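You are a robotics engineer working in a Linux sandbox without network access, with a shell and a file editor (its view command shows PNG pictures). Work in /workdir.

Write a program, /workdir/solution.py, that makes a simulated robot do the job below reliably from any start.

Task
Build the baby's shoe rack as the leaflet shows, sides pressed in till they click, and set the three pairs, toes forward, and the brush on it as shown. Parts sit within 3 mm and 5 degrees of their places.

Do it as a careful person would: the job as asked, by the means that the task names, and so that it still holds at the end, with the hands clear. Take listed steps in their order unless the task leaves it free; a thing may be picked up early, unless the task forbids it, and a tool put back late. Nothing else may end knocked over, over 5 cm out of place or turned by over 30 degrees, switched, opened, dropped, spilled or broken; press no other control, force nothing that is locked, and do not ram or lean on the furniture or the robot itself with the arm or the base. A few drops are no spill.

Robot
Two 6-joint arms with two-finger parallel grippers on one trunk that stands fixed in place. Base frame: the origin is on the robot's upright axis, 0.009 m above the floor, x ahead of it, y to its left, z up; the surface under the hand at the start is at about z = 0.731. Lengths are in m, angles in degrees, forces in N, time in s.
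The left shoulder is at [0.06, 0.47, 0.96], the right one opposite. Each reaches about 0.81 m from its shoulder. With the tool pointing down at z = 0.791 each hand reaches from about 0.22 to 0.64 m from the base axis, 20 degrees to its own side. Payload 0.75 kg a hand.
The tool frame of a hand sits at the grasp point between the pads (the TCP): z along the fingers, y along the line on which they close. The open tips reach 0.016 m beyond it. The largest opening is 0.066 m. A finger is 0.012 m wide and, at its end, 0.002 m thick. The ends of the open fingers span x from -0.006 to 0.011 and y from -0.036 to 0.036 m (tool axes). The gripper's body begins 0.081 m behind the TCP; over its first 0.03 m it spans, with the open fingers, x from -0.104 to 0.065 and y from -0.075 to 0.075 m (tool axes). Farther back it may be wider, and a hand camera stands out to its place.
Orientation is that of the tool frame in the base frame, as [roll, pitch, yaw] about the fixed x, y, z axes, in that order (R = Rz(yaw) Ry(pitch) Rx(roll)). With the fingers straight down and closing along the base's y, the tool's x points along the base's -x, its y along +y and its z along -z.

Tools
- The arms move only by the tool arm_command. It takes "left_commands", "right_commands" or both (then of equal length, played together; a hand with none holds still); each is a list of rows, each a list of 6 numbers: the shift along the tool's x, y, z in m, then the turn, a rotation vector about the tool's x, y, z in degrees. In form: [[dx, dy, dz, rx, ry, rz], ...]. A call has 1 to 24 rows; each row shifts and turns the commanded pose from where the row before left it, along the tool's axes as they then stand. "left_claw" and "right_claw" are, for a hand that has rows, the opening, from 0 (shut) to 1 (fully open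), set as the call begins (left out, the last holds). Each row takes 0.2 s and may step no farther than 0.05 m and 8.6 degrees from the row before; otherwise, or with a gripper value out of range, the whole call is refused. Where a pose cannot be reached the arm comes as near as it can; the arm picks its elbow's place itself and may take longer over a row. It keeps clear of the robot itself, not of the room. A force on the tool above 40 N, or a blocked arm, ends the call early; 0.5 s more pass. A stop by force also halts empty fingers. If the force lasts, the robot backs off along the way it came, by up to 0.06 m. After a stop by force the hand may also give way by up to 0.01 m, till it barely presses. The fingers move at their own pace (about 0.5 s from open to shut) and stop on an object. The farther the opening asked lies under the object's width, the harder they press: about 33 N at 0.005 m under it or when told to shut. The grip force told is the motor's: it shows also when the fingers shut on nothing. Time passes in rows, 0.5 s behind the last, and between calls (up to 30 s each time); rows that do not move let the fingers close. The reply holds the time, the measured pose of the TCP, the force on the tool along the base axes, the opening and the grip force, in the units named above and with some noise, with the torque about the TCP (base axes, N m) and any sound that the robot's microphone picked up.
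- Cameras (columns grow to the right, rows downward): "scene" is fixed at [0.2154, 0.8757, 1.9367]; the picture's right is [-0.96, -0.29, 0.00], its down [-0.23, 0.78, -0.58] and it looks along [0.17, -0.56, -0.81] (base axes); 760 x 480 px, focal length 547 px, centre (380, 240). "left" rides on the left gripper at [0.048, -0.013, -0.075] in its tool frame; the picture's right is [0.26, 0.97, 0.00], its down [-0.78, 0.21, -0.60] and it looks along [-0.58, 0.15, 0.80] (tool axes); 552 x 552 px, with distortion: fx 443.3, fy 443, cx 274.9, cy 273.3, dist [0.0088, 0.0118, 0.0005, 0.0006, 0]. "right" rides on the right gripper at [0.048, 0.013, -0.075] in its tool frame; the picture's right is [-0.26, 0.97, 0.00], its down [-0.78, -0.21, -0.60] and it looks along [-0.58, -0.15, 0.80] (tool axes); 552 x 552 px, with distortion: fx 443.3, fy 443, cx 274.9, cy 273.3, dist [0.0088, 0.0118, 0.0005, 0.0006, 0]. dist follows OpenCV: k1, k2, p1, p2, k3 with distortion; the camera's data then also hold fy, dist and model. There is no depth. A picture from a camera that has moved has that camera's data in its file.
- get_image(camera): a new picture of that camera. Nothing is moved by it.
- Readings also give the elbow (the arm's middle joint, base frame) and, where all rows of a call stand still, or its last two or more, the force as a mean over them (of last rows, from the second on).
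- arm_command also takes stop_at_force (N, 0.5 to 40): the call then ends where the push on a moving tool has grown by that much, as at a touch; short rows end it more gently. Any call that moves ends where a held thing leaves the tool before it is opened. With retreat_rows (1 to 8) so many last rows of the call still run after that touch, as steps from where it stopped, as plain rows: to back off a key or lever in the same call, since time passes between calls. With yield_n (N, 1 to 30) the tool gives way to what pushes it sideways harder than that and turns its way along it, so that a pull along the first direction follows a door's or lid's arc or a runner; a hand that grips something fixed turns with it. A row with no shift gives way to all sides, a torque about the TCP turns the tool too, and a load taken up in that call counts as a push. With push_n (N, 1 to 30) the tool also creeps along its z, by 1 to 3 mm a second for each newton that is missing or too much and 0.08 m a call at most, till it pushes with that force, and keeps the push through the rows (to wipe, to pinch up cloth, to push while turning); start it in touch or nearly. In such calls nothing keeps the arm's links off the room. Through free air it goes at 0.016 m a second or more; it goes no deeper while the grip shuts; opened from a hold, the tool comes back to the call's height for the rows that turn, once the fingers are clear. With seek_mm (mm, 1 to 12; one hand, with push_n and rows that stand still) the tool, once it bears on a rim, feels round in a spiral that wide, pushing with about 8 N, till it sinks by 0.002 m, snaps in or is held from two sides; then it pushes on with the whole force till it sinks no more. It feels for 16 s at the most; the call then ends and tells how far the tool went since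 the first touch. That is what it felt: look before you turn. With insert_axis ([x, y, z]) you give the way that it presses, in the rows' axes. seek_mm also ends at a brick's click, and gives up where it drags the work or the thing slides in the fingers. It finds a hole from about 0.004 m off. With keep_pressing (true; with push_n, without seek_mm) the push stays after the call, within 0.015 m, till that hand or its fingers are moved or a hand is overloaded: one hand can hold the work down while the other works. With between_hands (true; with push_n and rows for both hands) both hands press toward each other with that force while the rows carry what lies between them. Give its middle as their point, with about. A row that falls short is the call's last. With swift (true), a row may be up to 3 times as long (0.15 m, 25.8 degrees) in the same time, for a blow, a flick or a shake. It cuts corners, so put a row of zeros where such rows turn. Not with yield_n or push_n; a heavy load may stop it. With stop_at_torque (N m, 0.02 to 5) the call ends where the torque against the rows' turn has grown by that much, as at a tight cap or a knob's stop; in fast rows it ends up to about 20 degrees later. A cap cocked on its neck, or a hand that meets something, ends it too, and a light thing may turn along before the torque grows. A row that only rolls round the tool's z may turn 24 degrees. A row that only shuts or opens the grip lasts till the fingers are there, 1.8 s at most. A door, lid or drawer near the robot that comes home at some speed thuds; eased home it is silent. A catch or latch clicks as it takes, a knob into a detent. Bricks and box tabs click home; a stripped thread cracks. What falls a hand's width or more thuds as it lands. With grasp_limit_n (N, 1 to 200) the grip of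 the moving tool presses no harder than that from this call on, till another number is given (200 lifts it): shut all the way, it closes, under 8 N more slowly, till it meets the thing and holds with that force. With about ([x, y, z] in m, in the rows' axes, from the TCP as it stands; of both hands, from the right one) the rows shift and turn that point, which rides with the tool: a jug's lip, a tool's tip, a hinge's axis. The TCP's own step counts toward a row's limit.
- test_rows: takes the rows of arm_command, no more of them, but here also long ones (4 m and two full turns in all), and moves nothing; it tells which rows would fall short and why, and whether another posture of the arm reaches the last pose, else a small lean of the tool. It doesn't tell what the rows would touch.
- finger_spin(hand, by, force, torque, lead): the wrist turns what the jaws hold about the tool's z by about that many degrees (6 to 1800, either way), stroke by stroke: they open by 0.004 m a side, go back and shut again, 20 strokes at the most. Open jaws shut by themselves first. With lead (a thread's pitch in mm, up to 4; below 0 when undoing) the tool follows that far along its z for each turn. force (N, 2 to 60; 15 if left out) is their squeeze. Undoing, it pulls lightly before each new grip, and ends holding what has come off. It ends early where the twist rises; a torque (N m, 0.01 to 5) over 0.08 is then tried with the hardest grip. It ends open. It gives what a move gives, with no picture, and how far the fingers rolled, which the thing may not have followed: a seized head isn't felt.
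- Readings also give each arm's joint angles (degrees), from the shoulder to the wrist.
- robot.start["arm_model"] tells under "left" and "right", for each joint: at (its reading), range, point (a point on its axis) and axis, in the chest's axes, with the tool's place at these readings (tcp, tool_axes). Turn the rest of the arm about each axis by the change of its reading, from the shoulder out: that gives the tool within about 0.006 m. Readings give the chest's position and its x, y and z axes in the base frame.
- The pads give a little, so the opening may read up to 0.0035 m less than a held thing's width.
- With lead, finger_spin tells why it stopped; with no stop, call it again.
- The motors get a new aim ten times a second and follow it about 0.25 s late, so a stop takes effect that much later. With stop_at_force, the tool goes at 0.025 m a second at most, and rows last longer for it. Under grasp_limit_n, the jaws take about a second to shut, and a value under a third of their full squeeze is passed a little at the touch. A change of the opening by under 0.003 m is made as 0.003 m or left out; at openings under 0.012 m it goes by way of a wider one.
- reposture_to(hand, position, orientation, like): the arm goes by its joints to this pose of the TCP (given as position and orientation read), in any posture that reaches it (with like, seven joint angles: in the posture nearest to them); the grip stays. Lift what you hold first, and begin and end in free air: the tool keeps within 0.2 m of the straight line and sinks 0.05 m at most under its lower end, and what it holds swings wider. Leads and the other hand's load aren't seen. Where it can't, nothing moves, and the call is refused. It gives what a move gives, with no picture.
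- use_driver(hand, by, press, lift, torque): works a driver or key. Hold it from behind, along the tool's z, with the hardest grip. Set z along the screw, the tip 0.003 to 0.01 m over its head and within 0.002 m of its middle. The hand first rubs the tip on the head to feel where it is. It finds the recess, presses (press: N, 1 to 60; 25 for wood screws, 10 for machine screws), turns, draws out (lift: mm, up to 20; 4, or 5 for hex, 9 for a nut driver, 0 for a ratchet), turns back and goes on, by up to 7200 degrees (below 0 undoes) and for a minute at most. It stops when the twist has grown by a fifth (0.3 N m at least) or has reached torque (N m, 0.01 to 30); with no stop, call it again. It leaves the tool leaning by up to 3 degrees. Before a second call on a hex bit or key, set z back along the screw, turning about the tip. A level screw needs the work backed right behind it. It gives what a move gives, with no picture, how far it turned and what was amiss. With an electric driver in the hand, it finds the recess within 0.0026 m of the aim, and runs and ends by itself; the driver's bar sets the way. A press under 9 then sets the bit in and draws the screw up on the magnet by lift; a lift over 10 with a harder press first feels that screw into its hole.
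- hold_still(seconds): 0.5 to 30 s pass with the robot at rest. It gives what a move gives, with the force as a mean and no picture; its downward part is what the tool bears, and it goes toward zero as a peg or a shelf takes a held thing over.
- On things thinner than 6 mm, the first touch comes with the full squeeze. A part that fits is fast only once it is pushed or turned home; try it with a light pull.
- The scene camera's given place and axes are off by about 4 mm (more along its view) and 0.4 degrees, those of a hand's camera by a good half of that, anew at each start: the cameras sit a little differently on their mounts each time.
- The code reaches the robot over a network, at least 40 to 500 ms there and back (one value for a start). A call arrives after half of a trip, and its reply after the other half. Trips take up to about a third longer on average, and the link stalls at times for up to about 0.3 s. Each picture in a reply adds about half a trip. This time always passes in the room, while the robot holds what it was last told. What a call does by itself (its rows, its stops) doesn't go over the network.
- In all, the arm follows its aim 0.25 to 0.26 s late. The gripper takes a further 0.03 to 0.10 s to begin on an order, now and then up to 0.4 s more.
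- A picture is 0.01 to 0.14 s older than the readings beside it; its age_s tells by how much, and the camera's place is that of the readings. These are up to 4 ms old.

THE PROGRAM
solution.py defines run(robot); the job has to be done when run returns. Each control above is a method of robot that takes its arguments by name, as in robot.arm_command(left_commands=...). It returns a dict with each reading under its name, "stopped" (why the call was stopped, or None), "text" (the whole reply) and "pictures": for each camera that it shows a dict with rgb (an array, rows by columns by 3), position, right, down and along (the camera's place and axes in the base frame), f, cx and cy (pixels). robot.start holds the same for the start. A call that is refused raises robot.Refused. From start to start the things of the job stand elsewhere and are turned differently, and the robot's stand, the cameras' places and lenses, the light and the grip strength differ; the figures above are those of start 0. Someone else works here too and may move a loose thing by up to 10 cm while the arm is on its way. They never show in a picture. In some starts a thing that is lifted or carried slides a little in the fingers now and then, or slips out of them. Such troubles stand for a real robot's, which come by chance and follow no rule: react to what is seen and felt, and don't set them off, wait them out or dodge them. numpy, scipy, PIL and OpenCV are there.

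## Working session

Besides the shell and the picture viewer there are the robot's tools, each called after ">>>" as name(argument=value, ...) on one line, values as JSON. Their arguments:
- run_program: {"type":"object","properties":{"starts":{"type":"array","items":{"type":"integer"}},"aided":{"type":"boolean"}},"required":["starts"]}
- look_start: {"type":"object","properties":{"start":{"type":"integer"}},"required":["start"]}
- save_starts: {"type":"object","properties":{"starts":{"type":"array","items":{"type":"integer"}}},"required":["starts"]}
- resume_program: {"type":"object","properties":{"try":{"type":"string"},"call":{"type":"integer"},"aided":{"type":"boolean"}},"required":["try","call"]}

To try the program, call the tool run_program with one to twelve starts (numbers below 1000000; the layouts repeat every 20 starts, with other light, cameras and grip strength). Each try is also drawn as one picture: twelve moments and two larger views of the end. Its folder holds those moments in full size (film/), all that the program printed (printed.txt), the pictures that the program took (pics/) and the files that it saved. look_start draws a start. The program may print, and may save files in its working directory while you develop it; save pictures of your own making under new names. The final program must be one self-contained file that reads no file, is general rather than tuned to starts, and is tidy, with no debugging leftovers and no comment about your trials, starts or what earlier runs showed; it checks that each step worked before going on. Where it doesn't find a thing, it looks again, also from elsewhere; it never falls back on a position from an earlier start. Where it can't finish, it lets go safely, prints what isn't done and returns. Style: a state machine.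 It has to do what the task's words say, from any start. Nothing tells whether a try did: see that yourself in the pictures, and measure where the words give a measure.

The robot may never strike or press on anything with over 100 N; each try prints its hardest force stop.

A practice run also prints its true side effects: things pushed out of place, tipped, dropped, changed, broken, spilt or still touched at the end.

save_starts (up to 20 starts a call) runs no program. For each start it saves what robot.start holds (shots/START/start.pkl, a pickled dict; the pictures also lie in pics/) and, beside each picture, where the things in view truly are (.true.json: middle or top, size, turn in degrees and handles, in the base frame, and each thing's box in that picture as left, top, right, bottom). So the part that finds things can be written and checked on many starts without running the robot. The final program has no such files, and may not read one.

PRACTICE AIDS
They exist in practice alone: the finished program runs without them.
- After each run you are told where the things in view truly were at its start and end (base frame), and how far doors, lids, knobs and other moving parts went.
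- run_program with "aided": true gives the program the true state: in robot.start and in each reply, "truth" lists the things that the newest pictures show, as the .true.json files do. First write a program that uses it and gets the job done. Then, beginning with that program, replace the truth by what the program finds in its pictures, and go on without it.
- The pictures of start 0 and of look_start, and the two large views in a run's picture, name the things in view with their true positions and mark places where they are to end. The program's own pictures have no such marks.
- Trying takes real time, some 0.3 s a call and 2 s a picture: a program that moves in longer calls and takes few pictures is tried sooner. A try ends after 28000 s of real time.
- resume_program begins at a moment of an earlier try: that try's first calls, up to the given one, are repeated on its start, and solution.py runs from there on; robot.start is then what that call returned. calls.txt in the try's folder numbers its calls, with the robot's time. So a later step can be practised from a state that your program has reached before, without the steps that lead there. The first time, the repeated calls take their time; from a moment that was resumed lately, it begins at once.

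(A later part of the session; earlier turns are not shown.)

```bash
cd /workdir; cat src/60_room.py
```

```text
# -------------------------------------------------------------------- room

LYING, TILTED, SLID = spread(1, 1, 0.01, 0.001, 0.001, 1), spread(*[1.5] * 6), spread(5, 1, 5, 3, 6, 2)
PUSHED, ROUGHLY = LYING * [12, 12, 1, 1, 1, 3], LYING * [5, 5, 1, 1, 1, 3]
# The robot's platform, arm bases and mast, and the bounds that the arms keep to, in the base frame.
FIXTURES = np.array([[-500, -640, 770, 171, 640, 832], [-80, 375, 832, 145, 565, 905],
                     [-80, -565, 832, 145, -375, 905], [-80, -40, 832, 40, 40, 2000],
                     [-900, -999, 0, 999, -665, 2000], [-900, 790, 0, 999, 999, 2000],
                     [890, -999, 0, 999, 999, 2000]], float)
TABLE_TOP = np.array([[-2000.0, -2000.0, -300.0, 2000.0, 2000.0, 0.0]])
MAP_CELL = 3.0
MAP = np.stack(np.meshgrid(np.arange(130, 880, MAP_CELL), np.arange(-690, 720, MAP_CELL)), -1)


def scatter(shape, cov):
    """The largest standard deviation of any of a shape's corners along any axis."""
    motion = np.vstack([adjoint(shift(*-corner))[:3] for corner in corners(shape.bounds)])
    return np.sqrt(((motion @ cov) * motion).sum(1).max())


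def skin(shape):
    """Points along the edges of a shape's solids."""
    return np.vstack([np.linspace(a, b, int(norm(a - b) / 14) + 2) for box in shape.solids
                      for a, b in itertools.combinations(corners(box), 2) if (a != b).sum() == 1])


class Obstacles:
    """Boxes in the world, given as (boxes, pose) pairs, and distances to them."""

    def __init__(self, bodies):
        frames = np.array([inverse(pose @ shift(*(box[:3] + box[3:]) / 2)) for boxes, pose in bodies for box in boxes])
        self.axes, self.origin = frames[:, :3, :3], frames[:, :3, 3:]
        self.half = np.array([(box[3:] - box[:3]) / 2 for boxes, _ in bodies for box in boxes])[:, :, None]

    def distance(self, points):
        excess = np.abs(self.axes @ points.T + self.origin) - self.half
        return (np.sqrt(np.square(np.maximum(excess, 0)).sum(1)) + np.minimum(excess.max(1), 0)).min(0)


class Part(Frame):
    """A thing on the table; `known` tells whether its pose can be trusted."""

    def __init__(self, belief, shape):
        super().__init__(belief, None, np.eye(4), np.zeros(6))
        self.shape, self.known, self.slot, self.home, self.failed_grasps = shape, False, None, None, []
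        self.face = self.misses = self.redos = self.setbacks = self.moves = 0

    def settle(self, parent, local, sigma):
        self.put(parent, local, sigma)
        self.known, self.misses, self.face = True, 0, face_of(self.shape, self.pose)
        if self.home is None:
            self.home = self.pose[:3, 3]

    def lose(self):
        self.attach(None)
        self.known, self.slot = False, None

    def flatten(self):
        pose = laid_flat(self.shape, self.pose)
        self.settle(self.parent, self.local @ inverse(self.pose) @ pose, spread(3, 3, 0.2, 0.2, 0.2, 3))

    def scatter(self, other=None):
        jacobian = self.relative(other)[1]
        return scatter(self.shape, jacobian @ self.belief.cov @ jacobian.T)


class Room:
    """The robot and all that is known about the things round it."""

    def __init__(self, robot):
        self.robot, self.belief = robot, Belief()
        self.base = Frame(self.belief, None, shift(z=-740), spread(0, 0, 10, 0, 0, 0))
        self.arms = [Arm(self, hand) for hand in HANDS]
        frame = Frame(self.belief, self.base, picture_pose(robot.start["pictures"]["scene"]),
                      spread(4, 4, 8, 0.4, 0.4, 0.4))
        self.scene = Record(name="scene", frame=frame, palette=Palette(), arm=None, shots=0)
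        shapes = [PLINTH, HOLDER, LEAFLET, SIDE, SIDE, *[SLAT] * 6, RAIL, RAIL, *SHOES.values(), BRUSH]
        self.parts = [Part(self.belief, shape) for shape in shapes]
        self.plinth, self.holder, self.leaflet = self.parts[:3]
        self.pieces = self.parts[3:]
        self.rack, self.clicked, self.table = PLINTH, False, None
        self.random = np.random.default_rng(0)

    def call(self, control, **arguments):
        try:
            reply = getattr(self.robot, control)(**arguments)
        except self.robot.Refused as refusal:
            raise Trouble(f"{control} was refused: {refusal}") from refusal
        self.clicked |= any(sound in str(reply.get("heard")) for sound in ("snap", "click"))
        for arm in self.arms:
            arm.read(reply)
        return reply

    def other(self, arm):
        return self.arms[arm is self.arms[0]]

    def holder_of(self, part):
        return next((arm for arm in self.arms if arm.held is part), None)

    def missing(self):
        return [part for part in self.parts if not part.known and part is not self.leaflet]

    def solids(self, without=()):
        return [(FIXTURES, self.base.pose)] + [(part.shape.solids, part.pose) for part in self.parts
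                                               if part.known and part not in without]

    def ground(self):
        """All that a part may lie on."""
        return Obstacles([(TABLE_TOP, np.eye(4)), *self.solids()])

    def obstacles(self, without=(), more=()):
        """All that is in the arms' way; what is missing may lie anywhere on the table or on the rack."""
        unknown = shift(z=105 if not self.holder.known else 35 if self.missing() else 0)
        heaped = [(part.shape.solids, unknown @ part.pose) for part in self.built() if self.missing()]
        return Obstacles([(TABLE_TOP, unknown), *self.solids(without), *heaped, *more])

    def bodies(self, view, without=()):
        to_camera = inverse(view.pose)
        return [(part.shape, to_camera @ part.pose) for part in self.parts if part.known and part not in without]

    def built(self):
        return [self.plinth] + [part for part in self.pieces if part.slot and part.shape in GUIDED]

    def fill(self, slot, part):
        """Notes that a part is in its slot, and brings the shape of the whole rack up to date."""
        part.slot = slot
        part.attach(self.plinth)
        if part.shape in GUIDED:
            boxes = [(apply(member.relative(self.plinth)[0], (box[:3] + box[3:]) / 2), (box[3:] - box[:3]) / 2, paint)
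                     for member in self.built() for box, paint in zip(member.shape.boxes, member.shape.paints)]
            self.rack = BoxShape("rack", *[(*np.column_stack([middle - half, middle + half]).ravel(), paint, SHARP)
                                           for middle, half, paint in boxes])

    def hide_robot(self, view):
        """Blanks what the arms may cover in a view."""
        to_camera = inverse(view.pose)
        for arm in self.arms:
            own = arm is view.camera.arm
            for finger in finger_points(FINGER_HULL, arm.gap):
                view.cover(view.clear, apply(to_camera @ arm.tool.pose, finger), 4 if own else 2)
            if not own:
                centres, radii = arm.spheres(arm.tool.q)
                for centre, radius in zip(apply(to_camera, centres), radii):
                    if centre[2] > radius:
                        view.cover(view.clear, centre + radius * BALL, 1)
        view.cover(view.clear, apply(to_camera @ self.base.pose, PLATFORM_SKIN), 1)

    def shoot(self, camera):
        """Takes a picture; a hand's camera is checked against its fingers."""
        picture = self.robot.get_image(camera=camera.name)["pictures"][camera.name]
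        arm = camera.arm
        if arm:
            arm.note_pose(picture_pose(picture) @ inverse(arm.mount))
            self.belief.fade(arm.tool.slack, JOINT_SLACK, 0.5)
        view = View(picture, camera)
        camera.shots, camera.view = camera.shots + 1, view
        if arm and camera.shots <= 8 and arm.gap > 30:
            pose, jacobian = arm.fingers.relative(camera.frame)
            fit = fit_shape(view, FingerShape(arm.gap), pose, jacobian @ self.belief.cov @ jacobian.T, [])
            if fit and fit.share > 0.6:
                self.belief.fuse(jacobian, fit.information, fit.pull)
        view.pose = camera.frame.pose
        self.hide_robot(view)
        return view

    def match(self, view, part, widen=None):
        """Fits a part to a view and takes the result in if it is convincing.

        With `widen`, the part is allowed to have moved by that much.
        """
        arm, shape = self.holder_of(part), part.shape
        pose, jacobian = (arm.glimpse if arm and view.camera is arm.camera else part).relative(view.camera.frame)
        if not view.shows(apply(pose, corners(shape.bounds))):
            return None
        if arm and shape.name == "shoe":
            shape = ShoeShape(shape.paint, shape.curve, np.clip(arm.gap / arm.grasp.width, 0.8, 0.93))
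        cov = jacobian @ self.belief.cov @ jacobian.T + (0 if widen is None else covariance(widen, part.local))
        fit = fit_shape(view, shape, pose, cov, self.bodies(view, [part]))
        if fit:
            needed = np.interp(scatter(shape, cov), [1.5, 4, 12, 30], [6, 14, 26, 45])
            fit.absent = fit.share < 0.5 and fit.count > 18 or shape in REVERSIBLE and misses_ends(shape, fit)
            fit.good = fit.share > 0.62 and fit.count * fit.share > needed and fit.surprise < 5 and not fit.absent
            if fit.good:
                if widen is not None:
                    part.blur(widen)
                self.belief.fuse(jacobian, fit.information, fit.pull)
                view.pose = view.camera.frame.pose
                view.learn_colours(fit)
        return fit

    def track_rack(self, view):
        """Notices if the rack has been pushed, by fitting it as a whole."""
        pose, jacobian = self.plinth.relative(view.camera.frame)
        cov, others = jacobian @ self.belief.cov @ jacobian.T, self.bodies(view, self.built())
        still = fit_shape(view, self.rack, pose, cov, others)
        if still and still.count > 30 and still.share < 0.9:
            moved = fit_shape(view, self.rack, pose, cov + covariance(PUSHED, self.plinth.local), others)
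            note("  rack", still.count, still.share, moved and moved.share, moved and fmt(moved.twist))
            if moved and moved.share > max(0.72, still.share + 0.07):
                self.plinth.blur(PUSHED)
                self.belief.fuse(jacobian, moved.information / 9, moved.pull / 9)

    def observe(self, camera):
        """Takes a picture and brings all that it shows up to date."""
        view = self.shoot(camera)
        if self.plinth.known:
            self.track_rack(view)
        for part in sorted(self.parts, key=lambda p: (p is not self.plinth, p.known and p.scatter(camera.frame))):
            if part.known and part is not self.leaflet:
                loose = part.parent is None and part is not self.plinth
                fit = self.match(view, part, LYING * [0.3, 0.3, 1, 1, 1, 0.2] if loose else None)
                if fit and not fit.good and fit.count > 18 and not part.slot and part is not self.plinth:
                    fit = self.match(view, part, SLID if self.holder_of(part) else LYING * [5, 5, 1, 1, 1, 2])
                if fit:
                    part.misses = 0 if fit.good else part.misses + fit.absent
                view.fits[part] = fit
        return view

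    def sight(self, view, plane):
        """How well a view shows points that no known thing covers; 1 is from 300 mm straight above."""
        mask = view.clear.copy()
        for shape, pose in self.bodies(view):
            for box in shape.solids:
                if apply(view.pose @ pose, corners(box))[:, 2].max() > plane[0, 0, 2] - 8:
                    view.cover(mask, apply(pose, corners(box)), 0)
        points = apply(inverse(view.pose), plane)
        seen = sample(mask, view.pixels(points), cv2.INTER_NEAREST) * (points[..., 2] > 50)
        return seen * (300 * (view.pose[2, 3] - plane[..., 2]) / np.square(points).sum(2)) ** 2

    def paint_map(self, views, paints, height):
        """For each cell of a level plane: how much it looks like the paints, and whether it was seen."""
        total, weights = np.zeros(MAP.shape[:2], np.float32), np.zeros(MAP.shape[:2], np.float32)
        plane = np.dstack([MAP, np.full(MAP.shape[:2], height)])
        for view in views:
            points = apply(inverse(view.pose), plane)
            weight = self.sight(view, plane)
            total += weight * sample(view.chance(paints), view.pixels(points))
            weights += weight
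        return total / np.maximum(weights, 1e-9), np.float32(weights > 0)

    def map_table(self, views):
        """Notes for each cell of the map how far it lies inside what was seen to be the table top."""
        bare = np.uint8(self.paint_map(views, [TABLE], 0)[0] > 0.5)
        for part in self.parts:
            if part.known and part is not self.leaflet:
                cells = (apply(part.pose, corners(part.shape.bounds))[:, :2] - MAP[0, 0]) / MAP_CELL
                cv2.fillConvexPoly(bare, cv2.convexHull(np.int32(cells)), 1)
        bare = np.pad(cv2.medianBlur(bare, 5), 20)
        top = binary_fill_holes(cv2.morphologyEx(bare, cv2.MORPH_CLOSE, np.ones((17, 17), np.uint8)))
        labels = cv2.connectedComponents(np.uint8(top))[1]
        top = np.uint8(labels == np.bincount(labels[top]).argmax())
        self.table = MAP_CELL * cv2.distanceTransform(top, cv2.DIST_L2, 3)[20:-20, 20:-20]

    def table_area(self):
        """The cells of the map that are on the table top or close by."""
        return (cv2.dilate(self.table, np.ones((21, 21), np.uint8)) > 0) & (MAP[..., 0] > 180)

    def inland(self, points):
        return sample(self.table, (points[..., :2] - MAP[0, 0]) / MAP_CELL)

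    def candidates(self, views, shape, count):
        """Pairs of opposite poses at which a shape that stands on the table fits the colours best."""
        half, shoe = (shape.bounds[3:5] - shape.bounds[:2]) / 2, shape.name == "shoe"
        height = 25 if shape is FULL_HOLDER else shape.bounds[5] - (9 if shoe else 3)
        paint, seen = self.paint_map(views, list(set(shape.paints) - {DARK}), height)
        span = MAP_CELL * np.arange(-int(norm(half) / MAP_CELL) - 7, int(norm(half) / MAP_CELL) + 8)
        offsets = np.stack(np.meshgrid(span, span), -1)
        yaws = np.arange(0, 180, 4 if half.max() > 80 else 10) * DEG
        scores = []
        for yaw in yaws:
            excess = np.abs(offsets @ turn(2, yaw)[:2, :2]) - half
            inside = excess.max(2) < (-3 if shoe else 0)
            kernel = 2.0 * inside / inside.sum()
            for axis in (0, 1):
                rim = (excess[..., axis] > 5) & (excess[..., axis] < 16) & (excess[..., 1 - axis] < 0)
                kernel -= 0.7 * rim / rim.sum()
            scores.append(cv2.filter2D(paint - 0.25 * seen, -1, np.float32(kernel), borderType=cv2.BORDER_CONSTANT))
        best, which = np.max(scores, 0), np.argmax(scores, 0)
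        poses = []
        while len(poses) < count and best.max() > 0.55:
            cell = np.unravel_index(best.argmax(), best.shape)
            spot = shift(*MAP[cell]) @ turn(2, yaws[which[cell]])
            best[(np.abs((MAP - MAP[cell]) @ spot[:2, :2]) < half * 0.7 + 6).all(2)] = 0
            poses.append([spot @ turn(2, flip) @ shift(*-middle_of(shape)[:2]) for flip in (0, np.pi)])
        return poses

    def appraise(self, views, shape, pose, cov):
        """Fits a supposed part to the views that show it best, and rates the outcome."""
        middle, rating = apply(pose, middle_of(shape)), np.zeros(3)
        views = [view for view in views if view.shows(apply(inverse(view.pose) @ pose, corners(shape.bounds)))]

        def worth(view):
            pixels = view.pixels(apply(inverse(view.pose) @ pose, skin(shape)))
            return sample(view.clear, pixels, cv2.INTER_NEAREST).mean() ** 2 / norm(view.pose[:3, 3] - middle)

        for view in sorted(views, key=worth, reverse=True)[:3]:
            fit = fit_shape(view, shape, inverse(view.pose) @ pose, cov, self.bodies(view))
            if fit:
                rating += fit.count * np.array([1, fit.share, fit.quality])
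                if fit.share < 0.4 and fit.count > 25:
                    break
                pose = pose @ from_twist(fit.twist)
                cov = np.linalg.solve(np.eye(6) + cov @ fit.information, cov) + covariance(0.4 * LYING, pose)
        count, doubt = max(rating[0], 1e-6), 1 + scatter(shape, cov)
        return Record(shape=shape, pose=pose, share=rating[1] / count, quality=rating[2] / count,
                      good=rating[1] > max(0.66 * count, 25), sigma=LYING * [doubt, doubt, 1, 1, 1, 1.5])

    def variants_of(self, shape):
        """The shapes that look like this one at first sight, less a shoe that is known to be elsewhere."""
        if shape.name != "shoe":
            return [shape]
        found = [part.shape for part in self.pieces if part.known]
        return [SHOES[shape.paint, curve] for curve in (1, -1) if SHOES[shape.paint, curve] not in found]

    def standing_finds(self, views, shape, count, sigma=ROUGHLY):
        """Fits a shape at the likeliest places where it may stand on the table."""
        return [max((self.appraise(views, variant, pose, covariance(sigma, pose)) for variant in self.variants_of(shape)
                     for pose in pair[:1 + (shape not in REVERSIBLE)]), key=lambda find: find.quality)
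                for pair in self.candidates(views, shape, count)]

    def adopt(self, views, finds, parts):
        """Gives parts of one kind the best of the finds that neither float nor lie in something else."""
        parts = list(parts)
        for find in sorted(finds, key=lambda find: -find.quality):
            core = apply(find.pose, (skin(find.shape) + middle_of(find.shape)) / 2)
            others = Obstacles(self.solids()[:1] + [(part.shape.boxes, part.pose) for part in self.parts if part.known])
            floats = self.ground().distance(apply(find.pose, skin(find.shape)) - 8 * UP).min() > 3
            if parts and find.good and others.distance(core).min() > -1.5 and not floats:
                part = parts.pop()
                part.shape = shape = find.shape
                pose = find.pose if find.sigma is TILTED else laid_flat(shape, find.pose)
                part.settle(None, self.by_notches(views, shape, pose) if shape in BARS else pose, find.sigma)

    def by_notches(self, views, shape, pose):
        """The pose of a bar, turned round its length as its notches show."""
        votes = sum(notch_votes(view, shape, inverse(view.pose) @ pose, self.bodies(view)) for view in views)
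        note("notches", votes)
        quarters = max(range(0, 4, 1 if shape is SLAT else 2), key=lambda count: votes[count] + (count == 0))
        return pose @ turned_over(shape, quarters)

    def discover(self, views, parts, sigma=ROUGHLY):
        """Looks in the views for parts of one kind that stand on the table."""
        self.adopt(views, self.standing_finds(views, parts[0].shape, 2 * len(parts) + 2, sigma), parts)

    def discover_leaflet(self, view):
        """Finds the leaflet's stand, which faces the robot from the back of the table."""
        stand = turn(2, -90 * DEG) @ turn(0, -30 * DEG)
        finds = [self.appraise([view], LEAFLET, shift(x, y) @ stand, covariance(spread(30, 30, 3, 0.5, 0.5, 5), stand))
                 for x in range(620, 820, 60) for y in range(-200, 300, 70)]
        find = max(finds, key=lambda find: find.quality * find.good)
        if find.good:
            self.leaflet.settle(None, find.pose, LYING)


PLATFORM_SKIN = skin(Record(solids=FIXTURES[:1]))
BALL = unit(np.array([point for point in itertools.product((-1, 0, 1), repeat=3) if any(point)], float)) * 1.05
```

```bash
cd /workdir; ls runs/047_start301 runs/047_start301/film; cat dev/run_301.py dev/mk.sh dev/harness.py; cat src/65_search.py
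```

```text
runs/047_start301:
calls.txt
end.pkl
film
film.png
job1003.pkl
job1015.pkl
job1035.pkl
job1040.pkl
job1044.pkl
job1055.pkl
job1073.pkl
job1077.pkl
job1085.pkl
log.pkl
notes.txt
pics
printed.txt
solution.py
v1005.jpg
v1007.jpg
v1009.jpg
v1011.jpg
v1013.jpg
v1015.jpg
v1019.jpg
v1021.jpg
v1025.jpg
v1034.jpg
v1035.jpg
v1037.jpg
v1039.jpg
v1042.jpg
v1044.jpg
v1046.jpg
v1048.jpg
v1053.jpg
v1057.jpg
v1059.jpg
v1063.jpg
v1070.jpg
v1071.jpg
v1073.jpg
v1075.jpg
v1077.jpg
v1079.jpg
v1081.jpg
v1083.jpg
v1085.jpg
v1087.jpg

runs/047_start301/film:
00_0s.png
01_56s.png
02_116s.png
03_180s.png
04_286s.png
05_448s.png
06_693s.png
07_904s.png
08_1114s.png
09_1304s.png
10_1605s.png
11_1844s.png
def run(robot):
    rec = REC[0] = Recorder(robot)
    try:
        if RESUME:
            job, state = load_job('/workdir/runs/' + RESUME, rec), "recover"
            rec.base = 1001; upgrade(job); R = job.room
            shoe = [p for p in R.pieces if p.slot is STEPS[4][1]][0]; shoe.lose(); b = R.pieces[-1]; b.lose()
            b.settle(None, shift(351, 574) @ turn(2, -108 * DEG), LYING * [8, 8, 1, 1, 1, 3]); R.plinth.blur(LYING * [1.5, 1.5, 0, 0, 0, .4])
            for p in R.pieces:
                if p.slot and p.shape.name == 'shoe': p.blur(LYING * [1.5, 1.5, 1, 1, 1, 2])
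            for a in R.arms: a.read(robot.start); a.restart(a.tool.q, False)
        else: job, state = Job(rec), "start"
        n = 0
        while state:
            if state == "choose":
                save_job(job, f'job{rec.base + len(rec.log):04d}.pkl'); n += 1
                if n > MOVES: break
            last = state
            try: state = getattr(job, state)()
            except Trouble as t:
                note('TROUBLE', state, t); state = job.after_trouble(state)
                if job.troubles >= 22: state = None
            if last == 'choose' and state in ('approach', 'carry', 'hand_over'):
                m = job.move; g = m.take.grasp
                note('==', m.kind, f't={rec.t:.0f} cpu={time.process_time():.0f}', m.part.shape.name, job.room.parts.index(m.part), m.take.arm.hand, gdesc(g), 'cost', m.cost, 'from', m.part.pose[:3, 3].round(), 'SLOT' if m.slot else 'to', (m.goal if m.slot else m.leave.pose)[:3, 3].round())
            elif state in ('survey', 'search', 'give_back', 'seat', 'review', 'unload'): note('==', state, f't={rec.t:.0f}')
        print('placed', sum(bool(p.slot) for p in job.room.pieces), 'moves', sum(p.moves for p in job.room.pieces), 'troubles', job.troubles)
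        save_job(job, 'end.pkl'); rec.get_image(camera='scene')
    except Exception: print(traceback.format_exc()[-200:]); note(traceback.format_exc()[-900:])
    finally:
        pickle.dump(rec.log, open('log.pkl', 'wb'))
#!/bin/bash
# mk.sh MOVES [RESUME] [runner]
cd /workdir; (cat src/*.py dev/harness.py; echo "MOVES=${1:-99}; RESUME='$2'"; cat dev/${3:-run_dev}.py) > solution.py; python3 -c "import solution"; date


# ---- development harness
import pickle, time, traceback, os, re
np.set_printoptions(suppress=True, linewidth=200, precision=2)
def fmt(x): return np.r_[x[:3], np.degrees(x[3:])].round(2)
class Recorder:
    def __init__(s, robot):
        s.robot, s.start, s.Refused, s.log, s.base, s.t = robot, robot.start, robot.Refused, [], 0, 0
    def __getattr__(s, name):
        def call(**k):
            r = getattr(s.robot, name)(**k); s.t = r.get('t', s.t)
            s.log.append((name, k, {**r, 'pictures': {c: {a: b for a, b in p.items() if a != 'rgb'} for c, p in r['pictures'].items()}}))
            extra = {a: b for a, b in r.items() if not a.startswith(('left_', 'right_', 'chest', 'left joints', 'right joints')) and a not in ('t', 'text', 'pictures', 'truth', 'stops so far') and b}
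            if extra: note('EXTRA', extra)
            return r
        return call
REC = [None]
def note(*a):
    r = REC[0]
    if r: open('notes.txt', 'a').write(f'[{r.base + len(r.log)}] ' + re.sub(' +', ' ', ' '.join(f'{x:.2f}' if isinstance(x, float) else str(x).replace('\n', '') for x in a)) + '\n')
    else: print(*a)
def wrap(cls, name, after):
    f = getattr(cls, name)
    def g(*a, **k):
        r = f(*a, **k); after(r, *a, **k); return r
    setattr(cls, name, g)
def _obs(view, room, camera, *a, **k):
    im = np.uint8(view.rgb[:, :, ::-1] * (0.75 + 0.25 * view.clear[..., None])).copy(); s = ''
    for p, f in view.fits.items():
        if f:
            if f.count > 5: s += f' {p.shape.name[:2]}{room.parts.index(p)}{"" if f.good else "!"}:{f.share:.2f}/{f.count:.0f}/{f.surprise:.1f}'
            for q, h in zip(f.edges.pixel, f.hit): cv2.circle(im, (int(q[0] + .5), int(q[1] + .5)), 1, (255, 0, 0) if h else (0, 0, 255), -1)
    note('  view', camera.name[0], s)
    if REC[0]: cv2.imwrite(f'v{REC[0].base + len(REC[0].log):04d}.jpg', im, [1, 88])
wrap(Room, 'observe', _obs)
View.__getstate__ = lambda s: {**s.__dict__, 'rgb': np.uint8(s.rgb), 'chances': None, 'fits': {}} if PICKLING else s.__dict__
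PICKLING = False
class Pick(pickle.Pickler):
    def persistent_id(s, o):
        if isinstance(o, Recorder): return 'robot'
        if isinstance(o, Slot): return [f'STEPS[{i}][{j}]' for i, s in enumerate(STEPS) for j, q in enumerate(s) if q is o][0]
        if isinstance(o, ShoeShape): return f'SHOES[{o.paint},{o.curve}]'
        if isinstance(o, BoxShape): return ([k for k, v in globals().items() if v is o] + ['PLINTH'])[0]
        if isinstance(o, type) and globals().get(o.__name__) is o and o.__name__ != 'Rotation': return o.__name__
def save_job(job, name):
    global PICKLING
    PICKLING = True
    with open(name, 'wb') as f: Pick(f).dump(job)
    PICKLING = False
def load_job(name, robot):
    class U(pickle.Unpickler):
        def persistent_load(s, k): return robot if k == 'robot' else eval(k)
    return U(open(name, 'rb')).load()
def gdesc(g):
    t = g.tool; return f'lean{np.degrees(np.arctan2(t[2, 0], -t[2, 2])):.0f} roll{np.degrees(np.arcsin(t[2, 1])):.0f} at{apply(t, FINGERTIP).round()}'
def fake_table(R):
    P = R.plinth.pose if R.plinth.pose[0, 1] > 0 else R.plinth.pose @ turn(2, np.pi); p = apply(inverse(P), np.dstack([MAP, 0 * MAP[..., 0]]))
    R.table = np.float32(np.maximum(0, np.min([p[..., 1] + 165, 500 - p[..., 1], 620 - np.abs(p[..., 0])], 0)))
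def upgrade(job):
    R = job.room
    for k, v in dict(moves=0, troubles=0, searches=0, reviewed=[]).items(): job.__dict__.setdefault(k, v)
    for k, v in dict(pieces=R.parts[3:], clicked=False).items(): R.__dict__.setdefault(k, v)
    for p in R.parts:
        for k, v in dict(redos=0, misses=0, face=0, setbacks=0, moves=0, failed_grasps=[], home=p.pose[:3, 3]).items(): p.__dict__.setdefault(k, v)
    for a in R.arms:
        for k, v in dict(synced=True, grasp=None).items(): a.__dict__.setdefault(k, v)
        if not hasattr(a, 'glimpse'): a.glimpse = Frame(R.belief, None, np.eye(4), np.zeros(6)); a.commanded = links(a.aim)[6]; a.bias = np.zeros(6); a.lessons = 0
    job.troubles = 0; job.comeback = 'choose'
    if not hasattr(R, 'table'): fake_table(R)
    R.rack = PLINTH
    if len(R.built()) > 1: R.fill(R.built()[1].slot, R.built()[1])
_home = Arm.home_in
def _h(arm, *a, **k):
    n = len(REC[0].log); m = _home(arm, *a, **k); note('  home', len(REC[0].log) - n, float(norm(m * [1, 1, .4]).max()), 'q2', round(np.degrees(arm.tool.q[2]))); return m
Arm.home_in = _h


# ------------------------------------------------- searching for a lost part

class Novelty:
    """For each pixel of a view and each paint: how much better that paint fits than what is known to be there."""

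    STEP = 3

    def __init__(self, room, view):
        self.view = view
        chances = np.dstack([view.chance([paint])[::self.STEP, ::self.STEP] for paint in range(DARK + 1)])
        size = chances.shape[:2]
        rays = view.rays(self.STEP * np.indices(size)[::-1].reshape(2, -1).T)
        depth, expected = (values.reshape(size) for values in cast(rays, room.bodies(view)))
        down = rays.reshape(*size, 3) @ view.pose[:3, :3].T
        floor = view.pose[2, 3] / np.maximum(-down[..., 2], 0.01)
        plain = np.ones_like(view.clear)
        for shape, pose in room.bodies(view):
            if shape.name in ("shoe", "leaflet"):
                view.cover(plain, apply(pose, skin(shape)), 6)
        on_table = room.inland(view.pose[:3, 3] + floor[..., None] * down) > 6
        explained = np.float32((plain[::self.STEP, ::self.STEP] == 0) | ~on_table & (expected == TABLE))
        for paint in set(expected.ravel()):
            near = cv2.dilate(np.uint8(expected == paint), np.ones((3, 3), np.uint8))
            explained = np.minimum(explained + near * chances[..., paint], 1)
        gain = np.log((chances + 0.1) / (explained[..., None] + 0.1)) * view.clear[::self.STEP, ::self.STEP, None]
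        self.gain, self.depth = np.float32(gain), np.minimum(depth, floor)

    def at(self, points, paints):
        """The gain of points that are given in the world; hidden ones have none."""
        to_camera = np.float32(inverse(self.view.pose))
        points = apply(to_camera, points)
        cells = np.clip(self.view.pixels(points) / self.STEP + 0.5, 0, np.array(self.depth.shape[::-1]) - 1)
        column, row = np.moveaxis(cells.astype(int), -1, 0)
        return self.gain[row, column, paints] * (points[..., 2] < self.depth[row, column] + 2)


def rate_poses(novelties, shape, poses):
    """How much a shape in each of the poses would explain."""
    point, normal, paint = shape.patches
    axes = np.float32(poses[:, :3, :3].transpose(0, 2, 1))
    points, normals = point @ axes + np.float32(poses[:, None, :3, 3]), normal @ axes
    rating = np.minimum(points[..., 2].min(1) + 1, 0) * 0.02 * len(novelties)
    for novelty in novelties:
        sight = unit(novelty.view.pose[:3, 3] - poses[:, :3, 3])
        rating += (np.maximum(normals @ np.float32(sight)[:, :, None], 0)[..., 0] * novelty.at(points, paint)).mean(1)
    return rating


def stack_poses(positions, rotations):
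    poses = np.tile(np.eye(4), (len(positions), 1, 1))
    poses[:, :3, :3], poses[:, :3, 3] = rotations.as_matrix(), positions
    return poses


def anneal(room, novelties, shape, poses, steps, count):
    """The best pose that a swarm finds from the given ones, and its rating; things tend to lie close on others."""
    random, middle = np.random.default_rng(0), shift(*middle_of(shape))
    half, ground = (shape.bounds[3:] - shape.bounds[:3]) / 2, room.ground()
    reach = np.r_[1 + half / 60, 1.2 / np.sqrt(half @ half - half ** 2)]
    for step in (*steps, 0):
        rating, soles = rate_poses(novelties, shape, poses), (poses @ middle)[:, :3, 3] - half.min() * UP
        elite = poses[np.argsort(0.005 * np.abs(ground.distance(soles)) - rating)[:count // 10]]
        twists = step * reach * random.standard_normal((count, 6)) * (random.random((count, 6)) < 0.6)
        moves = middle @ stack_poses(twists[:, :3], Rotation.from_rotvec(twists[:, 3:])) @ inverse(middle)
        poses = np.vstack([elite, elite[np.arange(count) % len(elite)] @ moves])
    return poses[0], rating.max()


def rough_pose(room, novelties, shape):
    """Where a shape explains the most of what is new in the views, or None if there is no such place."""
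    random = room.random
    cells = MAP[room.table > 0]
    points = np.column_stack([cells[random.integers(len(cells), size=400000)], 170 * random.random(400000) ** 2])
    gain = sum(np.max([novelty.at(points, paint) for paint in set(shape.paints)], 0) for novelty in novelties)
    points = points[np.argsort(-gain)[:500]]
    a, b = points[random.integers(len(points), size=(2, 30000))]
    length = 2 * shape.bounds[3 + long_axis(shape)]
    pairs = np.argsort(np.abs(norm(b - a) / length - 0.55) > 0.4, kind="stable")[:2000]
    way = unit(b - a)[pairs]
    angles = np.column_stack([np.arctan2(way[:, 1], way[:, 0]), -np.arcsin(way[:, 2]) * random.integers(2, size=2000),
                              np.pi / 2 * random.integers(4, size=2000)])
    poses = stack_poses((a + b)[pairs] / 2, Rotation.from_euler("ZYX", angles))
    poses = poses @ turn(2, -90 * DEG * long_axis(shape)) @ shift(*-middle_of(shape))
    pose, rating = anneal(room, novelties, shape, poses, (9, 7, 5, 4, 3, 2, 1.5), 300)
    note("rough", shape.name, pose[:3, 3], rating)
    return pose if rating > 0.05 else None


def tumbled(shape):
    """The covariance of a pose that was found by colours alone."""
    half = (shape.bounds[3:] - shape.bounds[:3]) / 2
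    return np.diag(np.square(np.r_[1.5 + half / 40, 2.5 / np.sqrt(half @ half - half ** 2)]))


def fit_jointly(room, views, shape, pose):
    """The pose near a rough one at which a shape's edges fit those in all of the views at once."""
    for scale in (2, 1.2, 0.6):
        root = scale * np.sqrt(tumbled(shape))
        edges = {view: expected_edges(view, shape, inverse(view.pose) @ pose, room.bodies(view)) for view in views}
        edges = {view: seen for view, seen in edges.items() if len(seen.pixel)}
        if edges:
            motion = np.vstack([seen.motion for seen in edges.values()]) @ root
            width = np.clip(np.percentile(norm(motion), 90), 4, 40)
            offset, merit = np.hstack([found_edges(view, seen, int(3 * width)) for view, seen in edges.items()])
            pose = pose @ from_twist(root @ search_twist(motion, offset, merit, width, 400))
    return pose


def finds_near(room, views, shape, pose):
    """Fits a shape to the views from a rough pose, both freely and lying flat."""
    for variant in room.variants_of(shape):
        find = room.appraise(views, variant, fit_jointly(room, views, variant, pose), tumbled(shape) / 9)
        find.sigma, find.quality = TILTED, find.quality - 0.04
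        flat = laid_flat(variant, find.pose)
        yield from (find, room.appraise(views, variant, flat, covariance(0.6 * ROUGHLY, flat)))


def relocate(room, views, part):
    """Looks in the views for a part that may lie anywhere and anyhow."""
    shape, novelties = part.shape, [Novelty(room, view) for view in views]
    turns = [turned_over(shape, quarters, flip) for quarters in range(4) for flip in range(2 - (shape in REVERSIBLE))]

    def rated(find):
        find.quality += rate_poses(novelties, find.shape, find.pose[None])[0] / 4
        return find

    finds, pose = [rated(find) for find in room.standing_finds(views, shape, 3)], rough_pose(room, novelties, shape)
    if pose is not None:
        starts = [anneal(room, novelties, shape, start[None], (4, 3, 2.5, 2, 1.5, 1, 0.7), 80)[0]
                  for start in pose @ turns]
        for _ in range(1 if shape is SIDE else 3):
            finds += [rated(find) for start in starts for find in finds_near(room, views, shape, start)]
            starts = max(finds, key=lambda find: find.quality).pose @ turns
    note("finds", *[f"({f.quality:.2f} {f.share:.2f} {f.sigma is TILTED})" for f in sorted(finds, key=lambda f: -f.quality)[:3]])
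    room.adopt(views, finds, [part])
```

```bash
cd /workdir; cut -c1-220 runs/047_start301/notes.txt | head -90
```

```text
[1003] == search t=1656
[1005]  view l pl0:1.00/23/0.9 ra11:1.00/30/0.2 sl9:0.90/10/0.4 sl8:1.00/7/0.0 sl6!:0.96/6/0.2 si3:1.00/44/2.0 sh18:0.93/27/1.5 sh16:0.85/26/1.6
[1007]  rack 178.25 0.83 0.82 [ 0.18 0.14 -0.1 0.02 0. -0.12]
[1007]  view r pl0:0.89/40/0.7 sl8:0.98/10/0.5 sl5:0.62/12/2.4 sl9:0.79/18/0.9 ra11:1.00/42/1.0 ra12:0.96/11/0.4 ho1:1.00/72/4.6 si4:0.86/24/0.5
[1009]  rack 485.25 0.86 0.85 [ 0.55 -0.17 -0.29 -0.02 0.01 -0.01]
[1009]  view l pl0:1.00/35/1.2 sl8:0.97/37/0.7 sl9:0.91/34/0.5 sl5:0.66/46/1.3 ra11:0.93/38/0.6 ra12:1.00/56/0.5 sl10:0.93/14/0.8 sl7:1.00/15/0.7 sl6:0.96/13/1.6 si4:0.97/52/0.5 si3:0.93/70/1.5 ho1:1.00/96/0.4 sh16:0.94/
[1009] rough shoe [493.86 91.49 117.39] 0.9022633
[1011]  rack 209.25 0.85 0.84 [-0.05 -0.34 -0.03 -0. 0.01 -0.04]
[1011]  view l sl5:0.65/22/2.0 sl8:1.00/11/2.1 sl9:0.71/10/0.5 ra11:0.96/32/1.2 sl7:1.00/8/1.6 ra12:1.00/22/1.2 si4:0.95/55/0.5 ho1:1.00/82/0.5 sh18:0.90/39/1.6 sh13:1.00/11/1.1 sh14:0.88/50/0.9
[1013]  rack 332.50 0.82 0.80 [-0.07 -0.26 -0.17 -0.01 -0.02 0.01]
[1013]  view r pl0:0.73/20/0.8 si4:1.00/55/1.2 sl8:0.95/42/0.6 sl5:0.62/14/2.2 sl9:0.88/20/1.5 ra11:1.00/26/1.6 sl10:0.98/15/1.2 ra12:0.99/40/1.1 sl7:0.98/16/0.5 sl6:0.87/17/0.8 si3:0.91/11/0.5 ho1:1.00/21/0.2 sh18:0.88/
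[1015]  rack 279.25 0.84 0.83 [ 0.51 0.15 -0.29 -0.04 -0.01 0.02]
[1015]  view l sl8:0.98/33/0.4 sl9:0.93/29/0.4 sl5:0.68/34/0.7 ra12:0.99/28/0.9 ra11:0.93/44/2.3 si4:0.93/40/0.6 si3:0.98/26/1.8 sh18:0.88/83/1.9 sh16:0.96/23/1.2
[1015] rough shoe [494.98 92.48 117.11] 1.9786754
[1015] finds (0.89 0.79 True) (0.88 0.77 True) (0.88 0.77 True)
[1015] FOUND shoe [493.21 91.1 121.4 150.12 -15.56 92.33] face 3
[1015] == push t=1683 cpu=17 shoe 17 left lean-129 roll45 at[-18. -42. -5.] cost 3.96 from [493. 91. 121.] to [497. 44. 121.]
[1019]  rack 186.00 0.90 0.87 [-0.15 -0.6 -0.16 -0.02 0.02 -0.04]
[1019]  view l sl5!:0.60/13/1.0 sl8:0.94/14/1.7 sl9:1.00/12/0.9 ra11:0.98/38/1.3 sl7:1.00/10/0.8 ra12:1.00/22/1.1 si4:0.87/43/1.3 sh18:0.96/29/0.9 sh14:0.93/29/2.1 ho1:1.00/9/0.6 sh13:0.67/21/0.7 sh17:0.82/78/1.1
[1021]  rack 189.25 0.86 0.84 [ 0.45 -0.19 -0.18 -0.02 0. -0.07]
[1021]  view l sl8:0.97/24/0.9 sl5:0.98/15/2.2 sl9:0.98/14/1.5 ra11:0.95/36/1.1 sl7!:1.00/5/0.8 ra12:1.00/14/0.5 si3:0.94/16/1.1 sh18:0.88/57/1.4 sh14:0.93/29/2.1 sh13:0.89/28/3.3 sh17:0.81/83/1.1
[1025]  rack 111.75 0.90 0.91 [-0.65 -0.24 -0.44 -0.04 0.06 -0.06]
[1025]  view l sl8:1.00/9/0.4 sl5:1.00/12/4.8 ra11:0.99/42/2.1 ra12:1.00/10/0.7 si4:0.98/13/1.8 sh18:1.00/19/0.7 ho1:1.00/7/1.2 sh17:0.71/72/1.6
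[1029]  home 3 0.24 q2 64
[1031] push [-2.6 2.4 1. ] [-0.66 1.25 0.07]
[1032] push [-4.1 2.5 0.3] [ 0.51 0.39 -0.68]
[1032] predicted [488.48 49.98 125.99 138.38 -25.19 84.68]
[1034]  rack 119.25 0.81 0.81 [-0.05 -0.3 -0.11 0. 0.04 0.04]
[1034]  view l sl8:1.00/9/0.8 sl5:0.95/10/3.4 ra11:0.95/33/2.1 ra12:1.00/11/1.2 si4:0.72/24/2.8 sh14:1.00/16/0.5 ho1:0.97/24/1.5 sh17:0.72/67/2.8
[1035]  rack 288.50 0.81 0.80 [-0.07 -0.14 -0.15 0. -0.02 0.01]
[1035]  view r pl0:0.82/21/0.8 si4:0.92/51/1.2 sl5:1.00/6/1.6 sl8:0.97/35/0.8 sl9:0.82/15/0.5 ra11:1.00/14/2.1 sh18:0.85/48/1.1 sl10:0.92/16/0.9 ra12:0.99/40/0.8 sl7:0.98/16/0.7 sl6:0.94/17/0.8 sh14:0.82/92/1.5 sh16:0.87
[1035] LEFT shoe [ 4.01 -2.81 -1.97 -5.64 0.82 -4.92] 0.81
[1035] == carry t=1733 cpu=20 shoe 17 right lean165 roll-90 at[ -5. -25. 10.] cost 6.30 from [498. 46. 126.] to [ 594. -402. 21.]
[1037]  rack 317.25 0.90 0.88 [-0.03 0.21 -0.23 -0. -0.03 -0.05]
[1037]  view r pl0:0.77/29/0.8 si4:0.80/56/0.6 sl5:0.98/16/1.6 sl8:0.99/26/1.8 sl9:0.90/18/1.1 ra11:1.00/56/1.6 sh18:0.81/74/1.1 sl10:0.95/10/0.8 ra12:1.00/36/1.0 sl7:0.97/8/0.3 sl6:0.92/12/0.3 si3:0.90/10/0.4 sh14:0.94/
[1039]  rack 295.75 0.84 0.81 [ 0.53 -0.32 -0.1 0. -0.01 0.01]
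[1039]  view r pl0:0.86/38/0.6 si4:0.90/54/1.7 sl5:0.97/18/1.6 sl8:1.00/17/1.3 sl9!:0.81/5/1.3 ra11:0.82/21/1.9 sh18:0.97/38/1.3 ra12:0.99/32/1.3 sl10:0.98/14/1.0 sl7:0.92/15/0.6 sl6:0.94/12/0.1 si3:0.93/7/0.2 sh14:0.90/
[1040] TROUBLE approach the right arm can't reach
[1040] == hand_over t=1746 cpu=26 shoe 17 left lean140 roll74 at[ -8. -25. 11.] cost 6.48 from [498. 40. 126.] to [399. 4. 168.]
[1042]  view l sl8:0.96/26/0.7 sl5:0.95/10/3.0 sl9:0.97/8/0.7 ra11:1.00/28/1.9 sl7:1.00/6/0.6 ra12:1.00/22/0.9 si4:1.00/22/2.3 sh14:0.91/22/0.6 sh13:0.95/22/1.2 sh15:0.92/12/1.8 ho1:1.00/28/1.5 sh17!:0.59/76/2.9
[1044]  view l sl8:1.00/20/1.5 sl5!:0.71/6/0.3 ra11:0.98/32/0.6 sl7:0.97/8/1.6 ra12:1.00/23/1.6 sh18:0.93/27/2.3 si4:0.95/31/1.3 sh14:0.93/28/1.7 sh13:0.88/25/1.2 sh15:1.00/18/1.0 ho1:1.00/56/0.3 sh17:0.68/69/3.1
[1044] TROUBLE approach the left arm can't reach
[1044] == carry t=1757 cpu=28 shoe 17 right lean165 roll-90 at[ -5. -25. 10.] cost 8.01 from [497. 49. 126.] to [ 442. -397. 21.]
[1046]  rack 175.00 0.78 0.77 [-0.09 -0.16 -0.05 -0.01 -0. -0.04]
[1046]  view r si4:0.96/25/1.7 sl8:1.00/12/1.7 sl5:0.95/11/1.4 ra11:0.96/18/1.8 ra12:0.95/31/0.6 sl7:1.00/9/0.8 sh13:0.97/29/1.8 sh15:0.84/25/1.6 ho1:0.99/72/0.6 sh17:0.71/72/2.1
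[1048]  rack 214.00 0.87 0.85 [ 0.42 -0.38 -0.08 -0. -0.01 0.01]
[1048]  view r si4:0.90/20/1.4 ho1:1.00/44/0.5 sh18:0.88/58/1.7 sl5:0.96/13/1.0 sl8:1.00/7/0.5 ra11:0.99/31/2.1 sl9:0.94/12/0.4 sh14:0.80/10/1.4 sh13:0.89/18/1.4 ra12:1.00/52/1.1 sh15:0.93/42/1.2 sh16:0.97/31/1.8 sh17:0.
[1053]  rack 48.00 0.77 0.70 [-0.01 -0.19 0.15 0.02 -0.02 -0.45]
[1053]  view r sl5:0.97/9/0.6 ra11:0.91/21/2.0 sh18:0.71/42/1.9 sh17!:0.36/46/1.1
[1053] TROUBLE approach the shoe isn't where it was
[1055] == push t=1779 cpu=31 shoe 17 left lean-132 roll32 at[-16. -37. -1.] cost 3.73 from [498. 42. 126.] to [496. -6. 126.]
[1057]  view l sl8:0.99/23/1.0 sl9!:1.00/6/1.1 ra11:1.00/21/1.8 ra12:1.00/17/1.2 si4:0.95/25/0.5 sh14:0.88/58/1.1 sh13:0.92/51/1.0 ho1:1.00/49/0.8 sh17!:0.60/76/2.5
[1059]  rack 193.50 0.87 0.86 [-0.3 0.02 -0.09 -0. 0.02 -0.03]
[1059]  view l sl8:0.97/15/1.1 sl5:0.96/7/2.0 ra11:0.97/34/1.4 sh18:0.91/11/1.3 sl10!:1.00/6/0.5 sl7:0.87/8/1.0 ra12:1.00/32/0.7 si4:0.99/28/1.6 sh13:0.84/43/1.1 sh14:0.86/56/0.6 sh15:0.93/30/1.6 ho1:1.00/68/0.5 sh17:0.6
[1063]  rack 107.00 0.90 0.90 [ 0.11 0.01 -0.19 -0.01 0.05 0.09]
[1063]  view l sl8:1.00/13/0.6 sl5!:1.00/6/3.0 ra11:0.99/34/0.6 si4:0.87/25/0.8 ho1:1.00/16/0.9 sh17:0.76/54/2.2
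[1065]  home 1 1.07 q2 66
[1067] push [-2.4 2.6 0.2] [-0.07 1.19 0.09]
[1068] push [-3. 2. 0.8] [1.3 1.83 1.21]
[1068] predicted [487.24 6.31 130.26 134.51 -21.65 82.53]
[1070]  rack 82.00 0.75 0.74 [ 0.16 -0.2 -0.15 0.05 0.03 0.16]
[1070]  view l pl0:1.00/10/0.5 sl5!:0.52/11/2.2 ra11:0.92/23/1.6 si4:0.64/18/1.0 ho1:0.99/26/0.5 sh17!:0.17/39/2.6
[1071]  view r 
[1073]  rack 194.00 0.88 0.87 [-0.31 -0.14 -0.09 0.01 0.02 0.02]
[1073]  view l pl0:0.93/14/0.2 sl8:1.00/16/0.9 sl5:0.66/12/1.4 ra11:0.98/30/0.7 sl10:1.00/8/1.1 sl7:1.00/8/1.1 ra12:1.00/23/1.0 sl6:0.89/9/1.1 si4:0.90/42/1.4 sh13:0.85/55/1.0 sh14:0.78/59/0.7 sh15:0.92/51/1.0 ho1:0.98/7
[1073] LEFT shoe [ 6.53 -28.74 -1.29 -20.66 -1.2 4.32] 0.89
[1073] == carry t=1806 cpu=34 shoe 17 right lean175 roll-90 at[ -5. -25. 10.] cost 2.89 from [503. 22. 130.] to [ 523. -453. 21.]
[1075]  rack 278.75 0.84 0.83 [ 0.74 -0.29 -0.31 -0.03 -0.04 0.08]
[1075]  view r pl0:0.87/30/1.4 si4:0.78/46/0.8 sh15:0.97/10/2.0 ho1:1.00/39/0.6 sh16:0.75/12/0.9 ra12:1.00/32/0.6 sl8:0.99/24/0.4 sl9!:0.58/17/0.7 sl5:0.82/23/0.7 sh18:0.74/92/1.3 si3:0.95/14/0.2 ra11:0.96/34/1.4 sh17!:0
[1077]  rack 191.25 0.81 0.80 [-0.05 -0.16 -0.27 -0.03 -0.02 -0.09]
[1077]  view r pl0:0.98/11/1.3 si4:0.75/23/0.7 sh18:0.80/81/1.9 sl5:0.85/25/0.9 sl8:0.97/17/0.6 ra11:0.99/35/0.9 sl9!:0.51/16/0.6 si3:0.96/14/0.5 sh17!:0.30/76/2.5 br19:0.88/8/0.7
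[1079]  rack 166.25 0.88 0.87 [-0.47 -0.18 -0.08 -0. 0.02 -0.07]
[1079]  view l sl8:0.98/10/0.6 sl5:1.00/10/2.3 ra11:1.00/37/1.5 sl9:1.00/14/0.3 ra12:1.00/24/1.0 sh18:1.00/10/2.2 si4:0.93/21/1.4 sh13:0.83/12/0.5 sh14:0.92/13/1.6 sh15:0.86/21/0.4 ho1:1.00/38/1.4 sh17!:0.51/56/2.8
[1081]  view l sl8:0.98/22/1.1 sl5:0.95/14/0.6 sl9:1.00/13/0.4 ra11:1.00/31/1.5 ra12:1.00/17/0.2 sh18:0.93/30/1.6 si4:0.98/22/0.7 sh15:1.00/19/0.8 ho1:1.00/30/0.2 sh17:0.72/58/2.5
[1081] == carry t=1824 cpu=38 shoe 17 right lean175 roll-90 at[ -5. -25. 10.] cost 2.78 from [501. 19. 130.] to [ 547. -273. 21.]
[1083]  rack 200.00 0.82 0.79 [-0.53 0.31 -0.21 -0. -0.03 -0.17]
[1083]  view r pl0:0.96/12/0.7 si4:0.62/31/1.2 sh18:0.69/62/2.3 sl5:0.81/20/1.3 sl8:0.99/25/0.7 ra11:0.99/35/1.8 sl9!:0.59/19/0.4 ra12:1.00/11/1.1 sh17!:0.23/79/1.1 br19:0.63/36/1.0
[1085]  rack 191.25 0.84 0.83 [ 0.08 -0.24 -0.2 -0.03 0. 0.04]
[1085]  view r si4:0.73/34/0.8 sh13:1.00/14/0.6 sh18:0.75/58/1.4 sl5:0.82/24/1.1 sl8:0.99/19/0.8 ra11:0.99/42/2.3 sl9:0.74/21/0.9 ra12:1.00/12/0.2 sh17!:0.19/85/1.2 br19:0.77/27/1.3
[1087]  view l sl8:0.86/17/0.5 sl5:1.00/6/3.1 ra11:1.00/24/1.8 sl10:1.00/9/0.4 sl7:1.00/10/0.6 sl6:1.00/10/0.4 ra12:1.00/12/0.7 sh13:0.89/27/1.5 si4:0.94/43/1.6 sh14:0.86/66/1.8 ho1:1.00/88/0.6 sh17:0.66/66/3.9
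[1087] == unload t=1834
```

```bash
cd /workdir/dev; cat v.py; python3 v.py 047_start301 0.7 1042 1044 1071 1073 1079 1083
```

```text
import sys,glob,cv2,numpy as np
# v.py RUN scale n n n ...
d=glob.glob(f'/workdir/runs/{sys.argv[1]}*')[0] if not glob.glob(f'/workdir/runs/{sys.argv[1]}') else f'/workdir/runs/{sys.argv[1]}';sc=float(sys.argv[2]);F={int(f[-8:-4]):f for f in glob.glob(d+'/v*.jpg')};ims=[]
for n in map(int,sys.argv[3:]):
    k=min(F,key=lambda k:abs(k-n));im=cv2.imread(F[k]);im=cv2.resize(im,(552,552*im.shape[0]//im.shape[1]));im=np.pad(im,((0,552-im.shape[0]),(0,0),(0,0)));cv2.putText(im,str(k),(5,25),0,.9,(0,0,255),2);ims.append(im)
c=min(len(ims),3 if len(ims)!=4 else 2) if len(ims)<7 else 4
while len(ims)%c: ims.append(ims[0]*0)
cv2.imwrite('/tmp/a.png',cv2.resize(np.vstack([np.hstack(ims[i:i+c]) for i in range(0,len(ims),c)]),None,fx=sc,fy=sc,interpolation=cv2.INTER_AREA))
```

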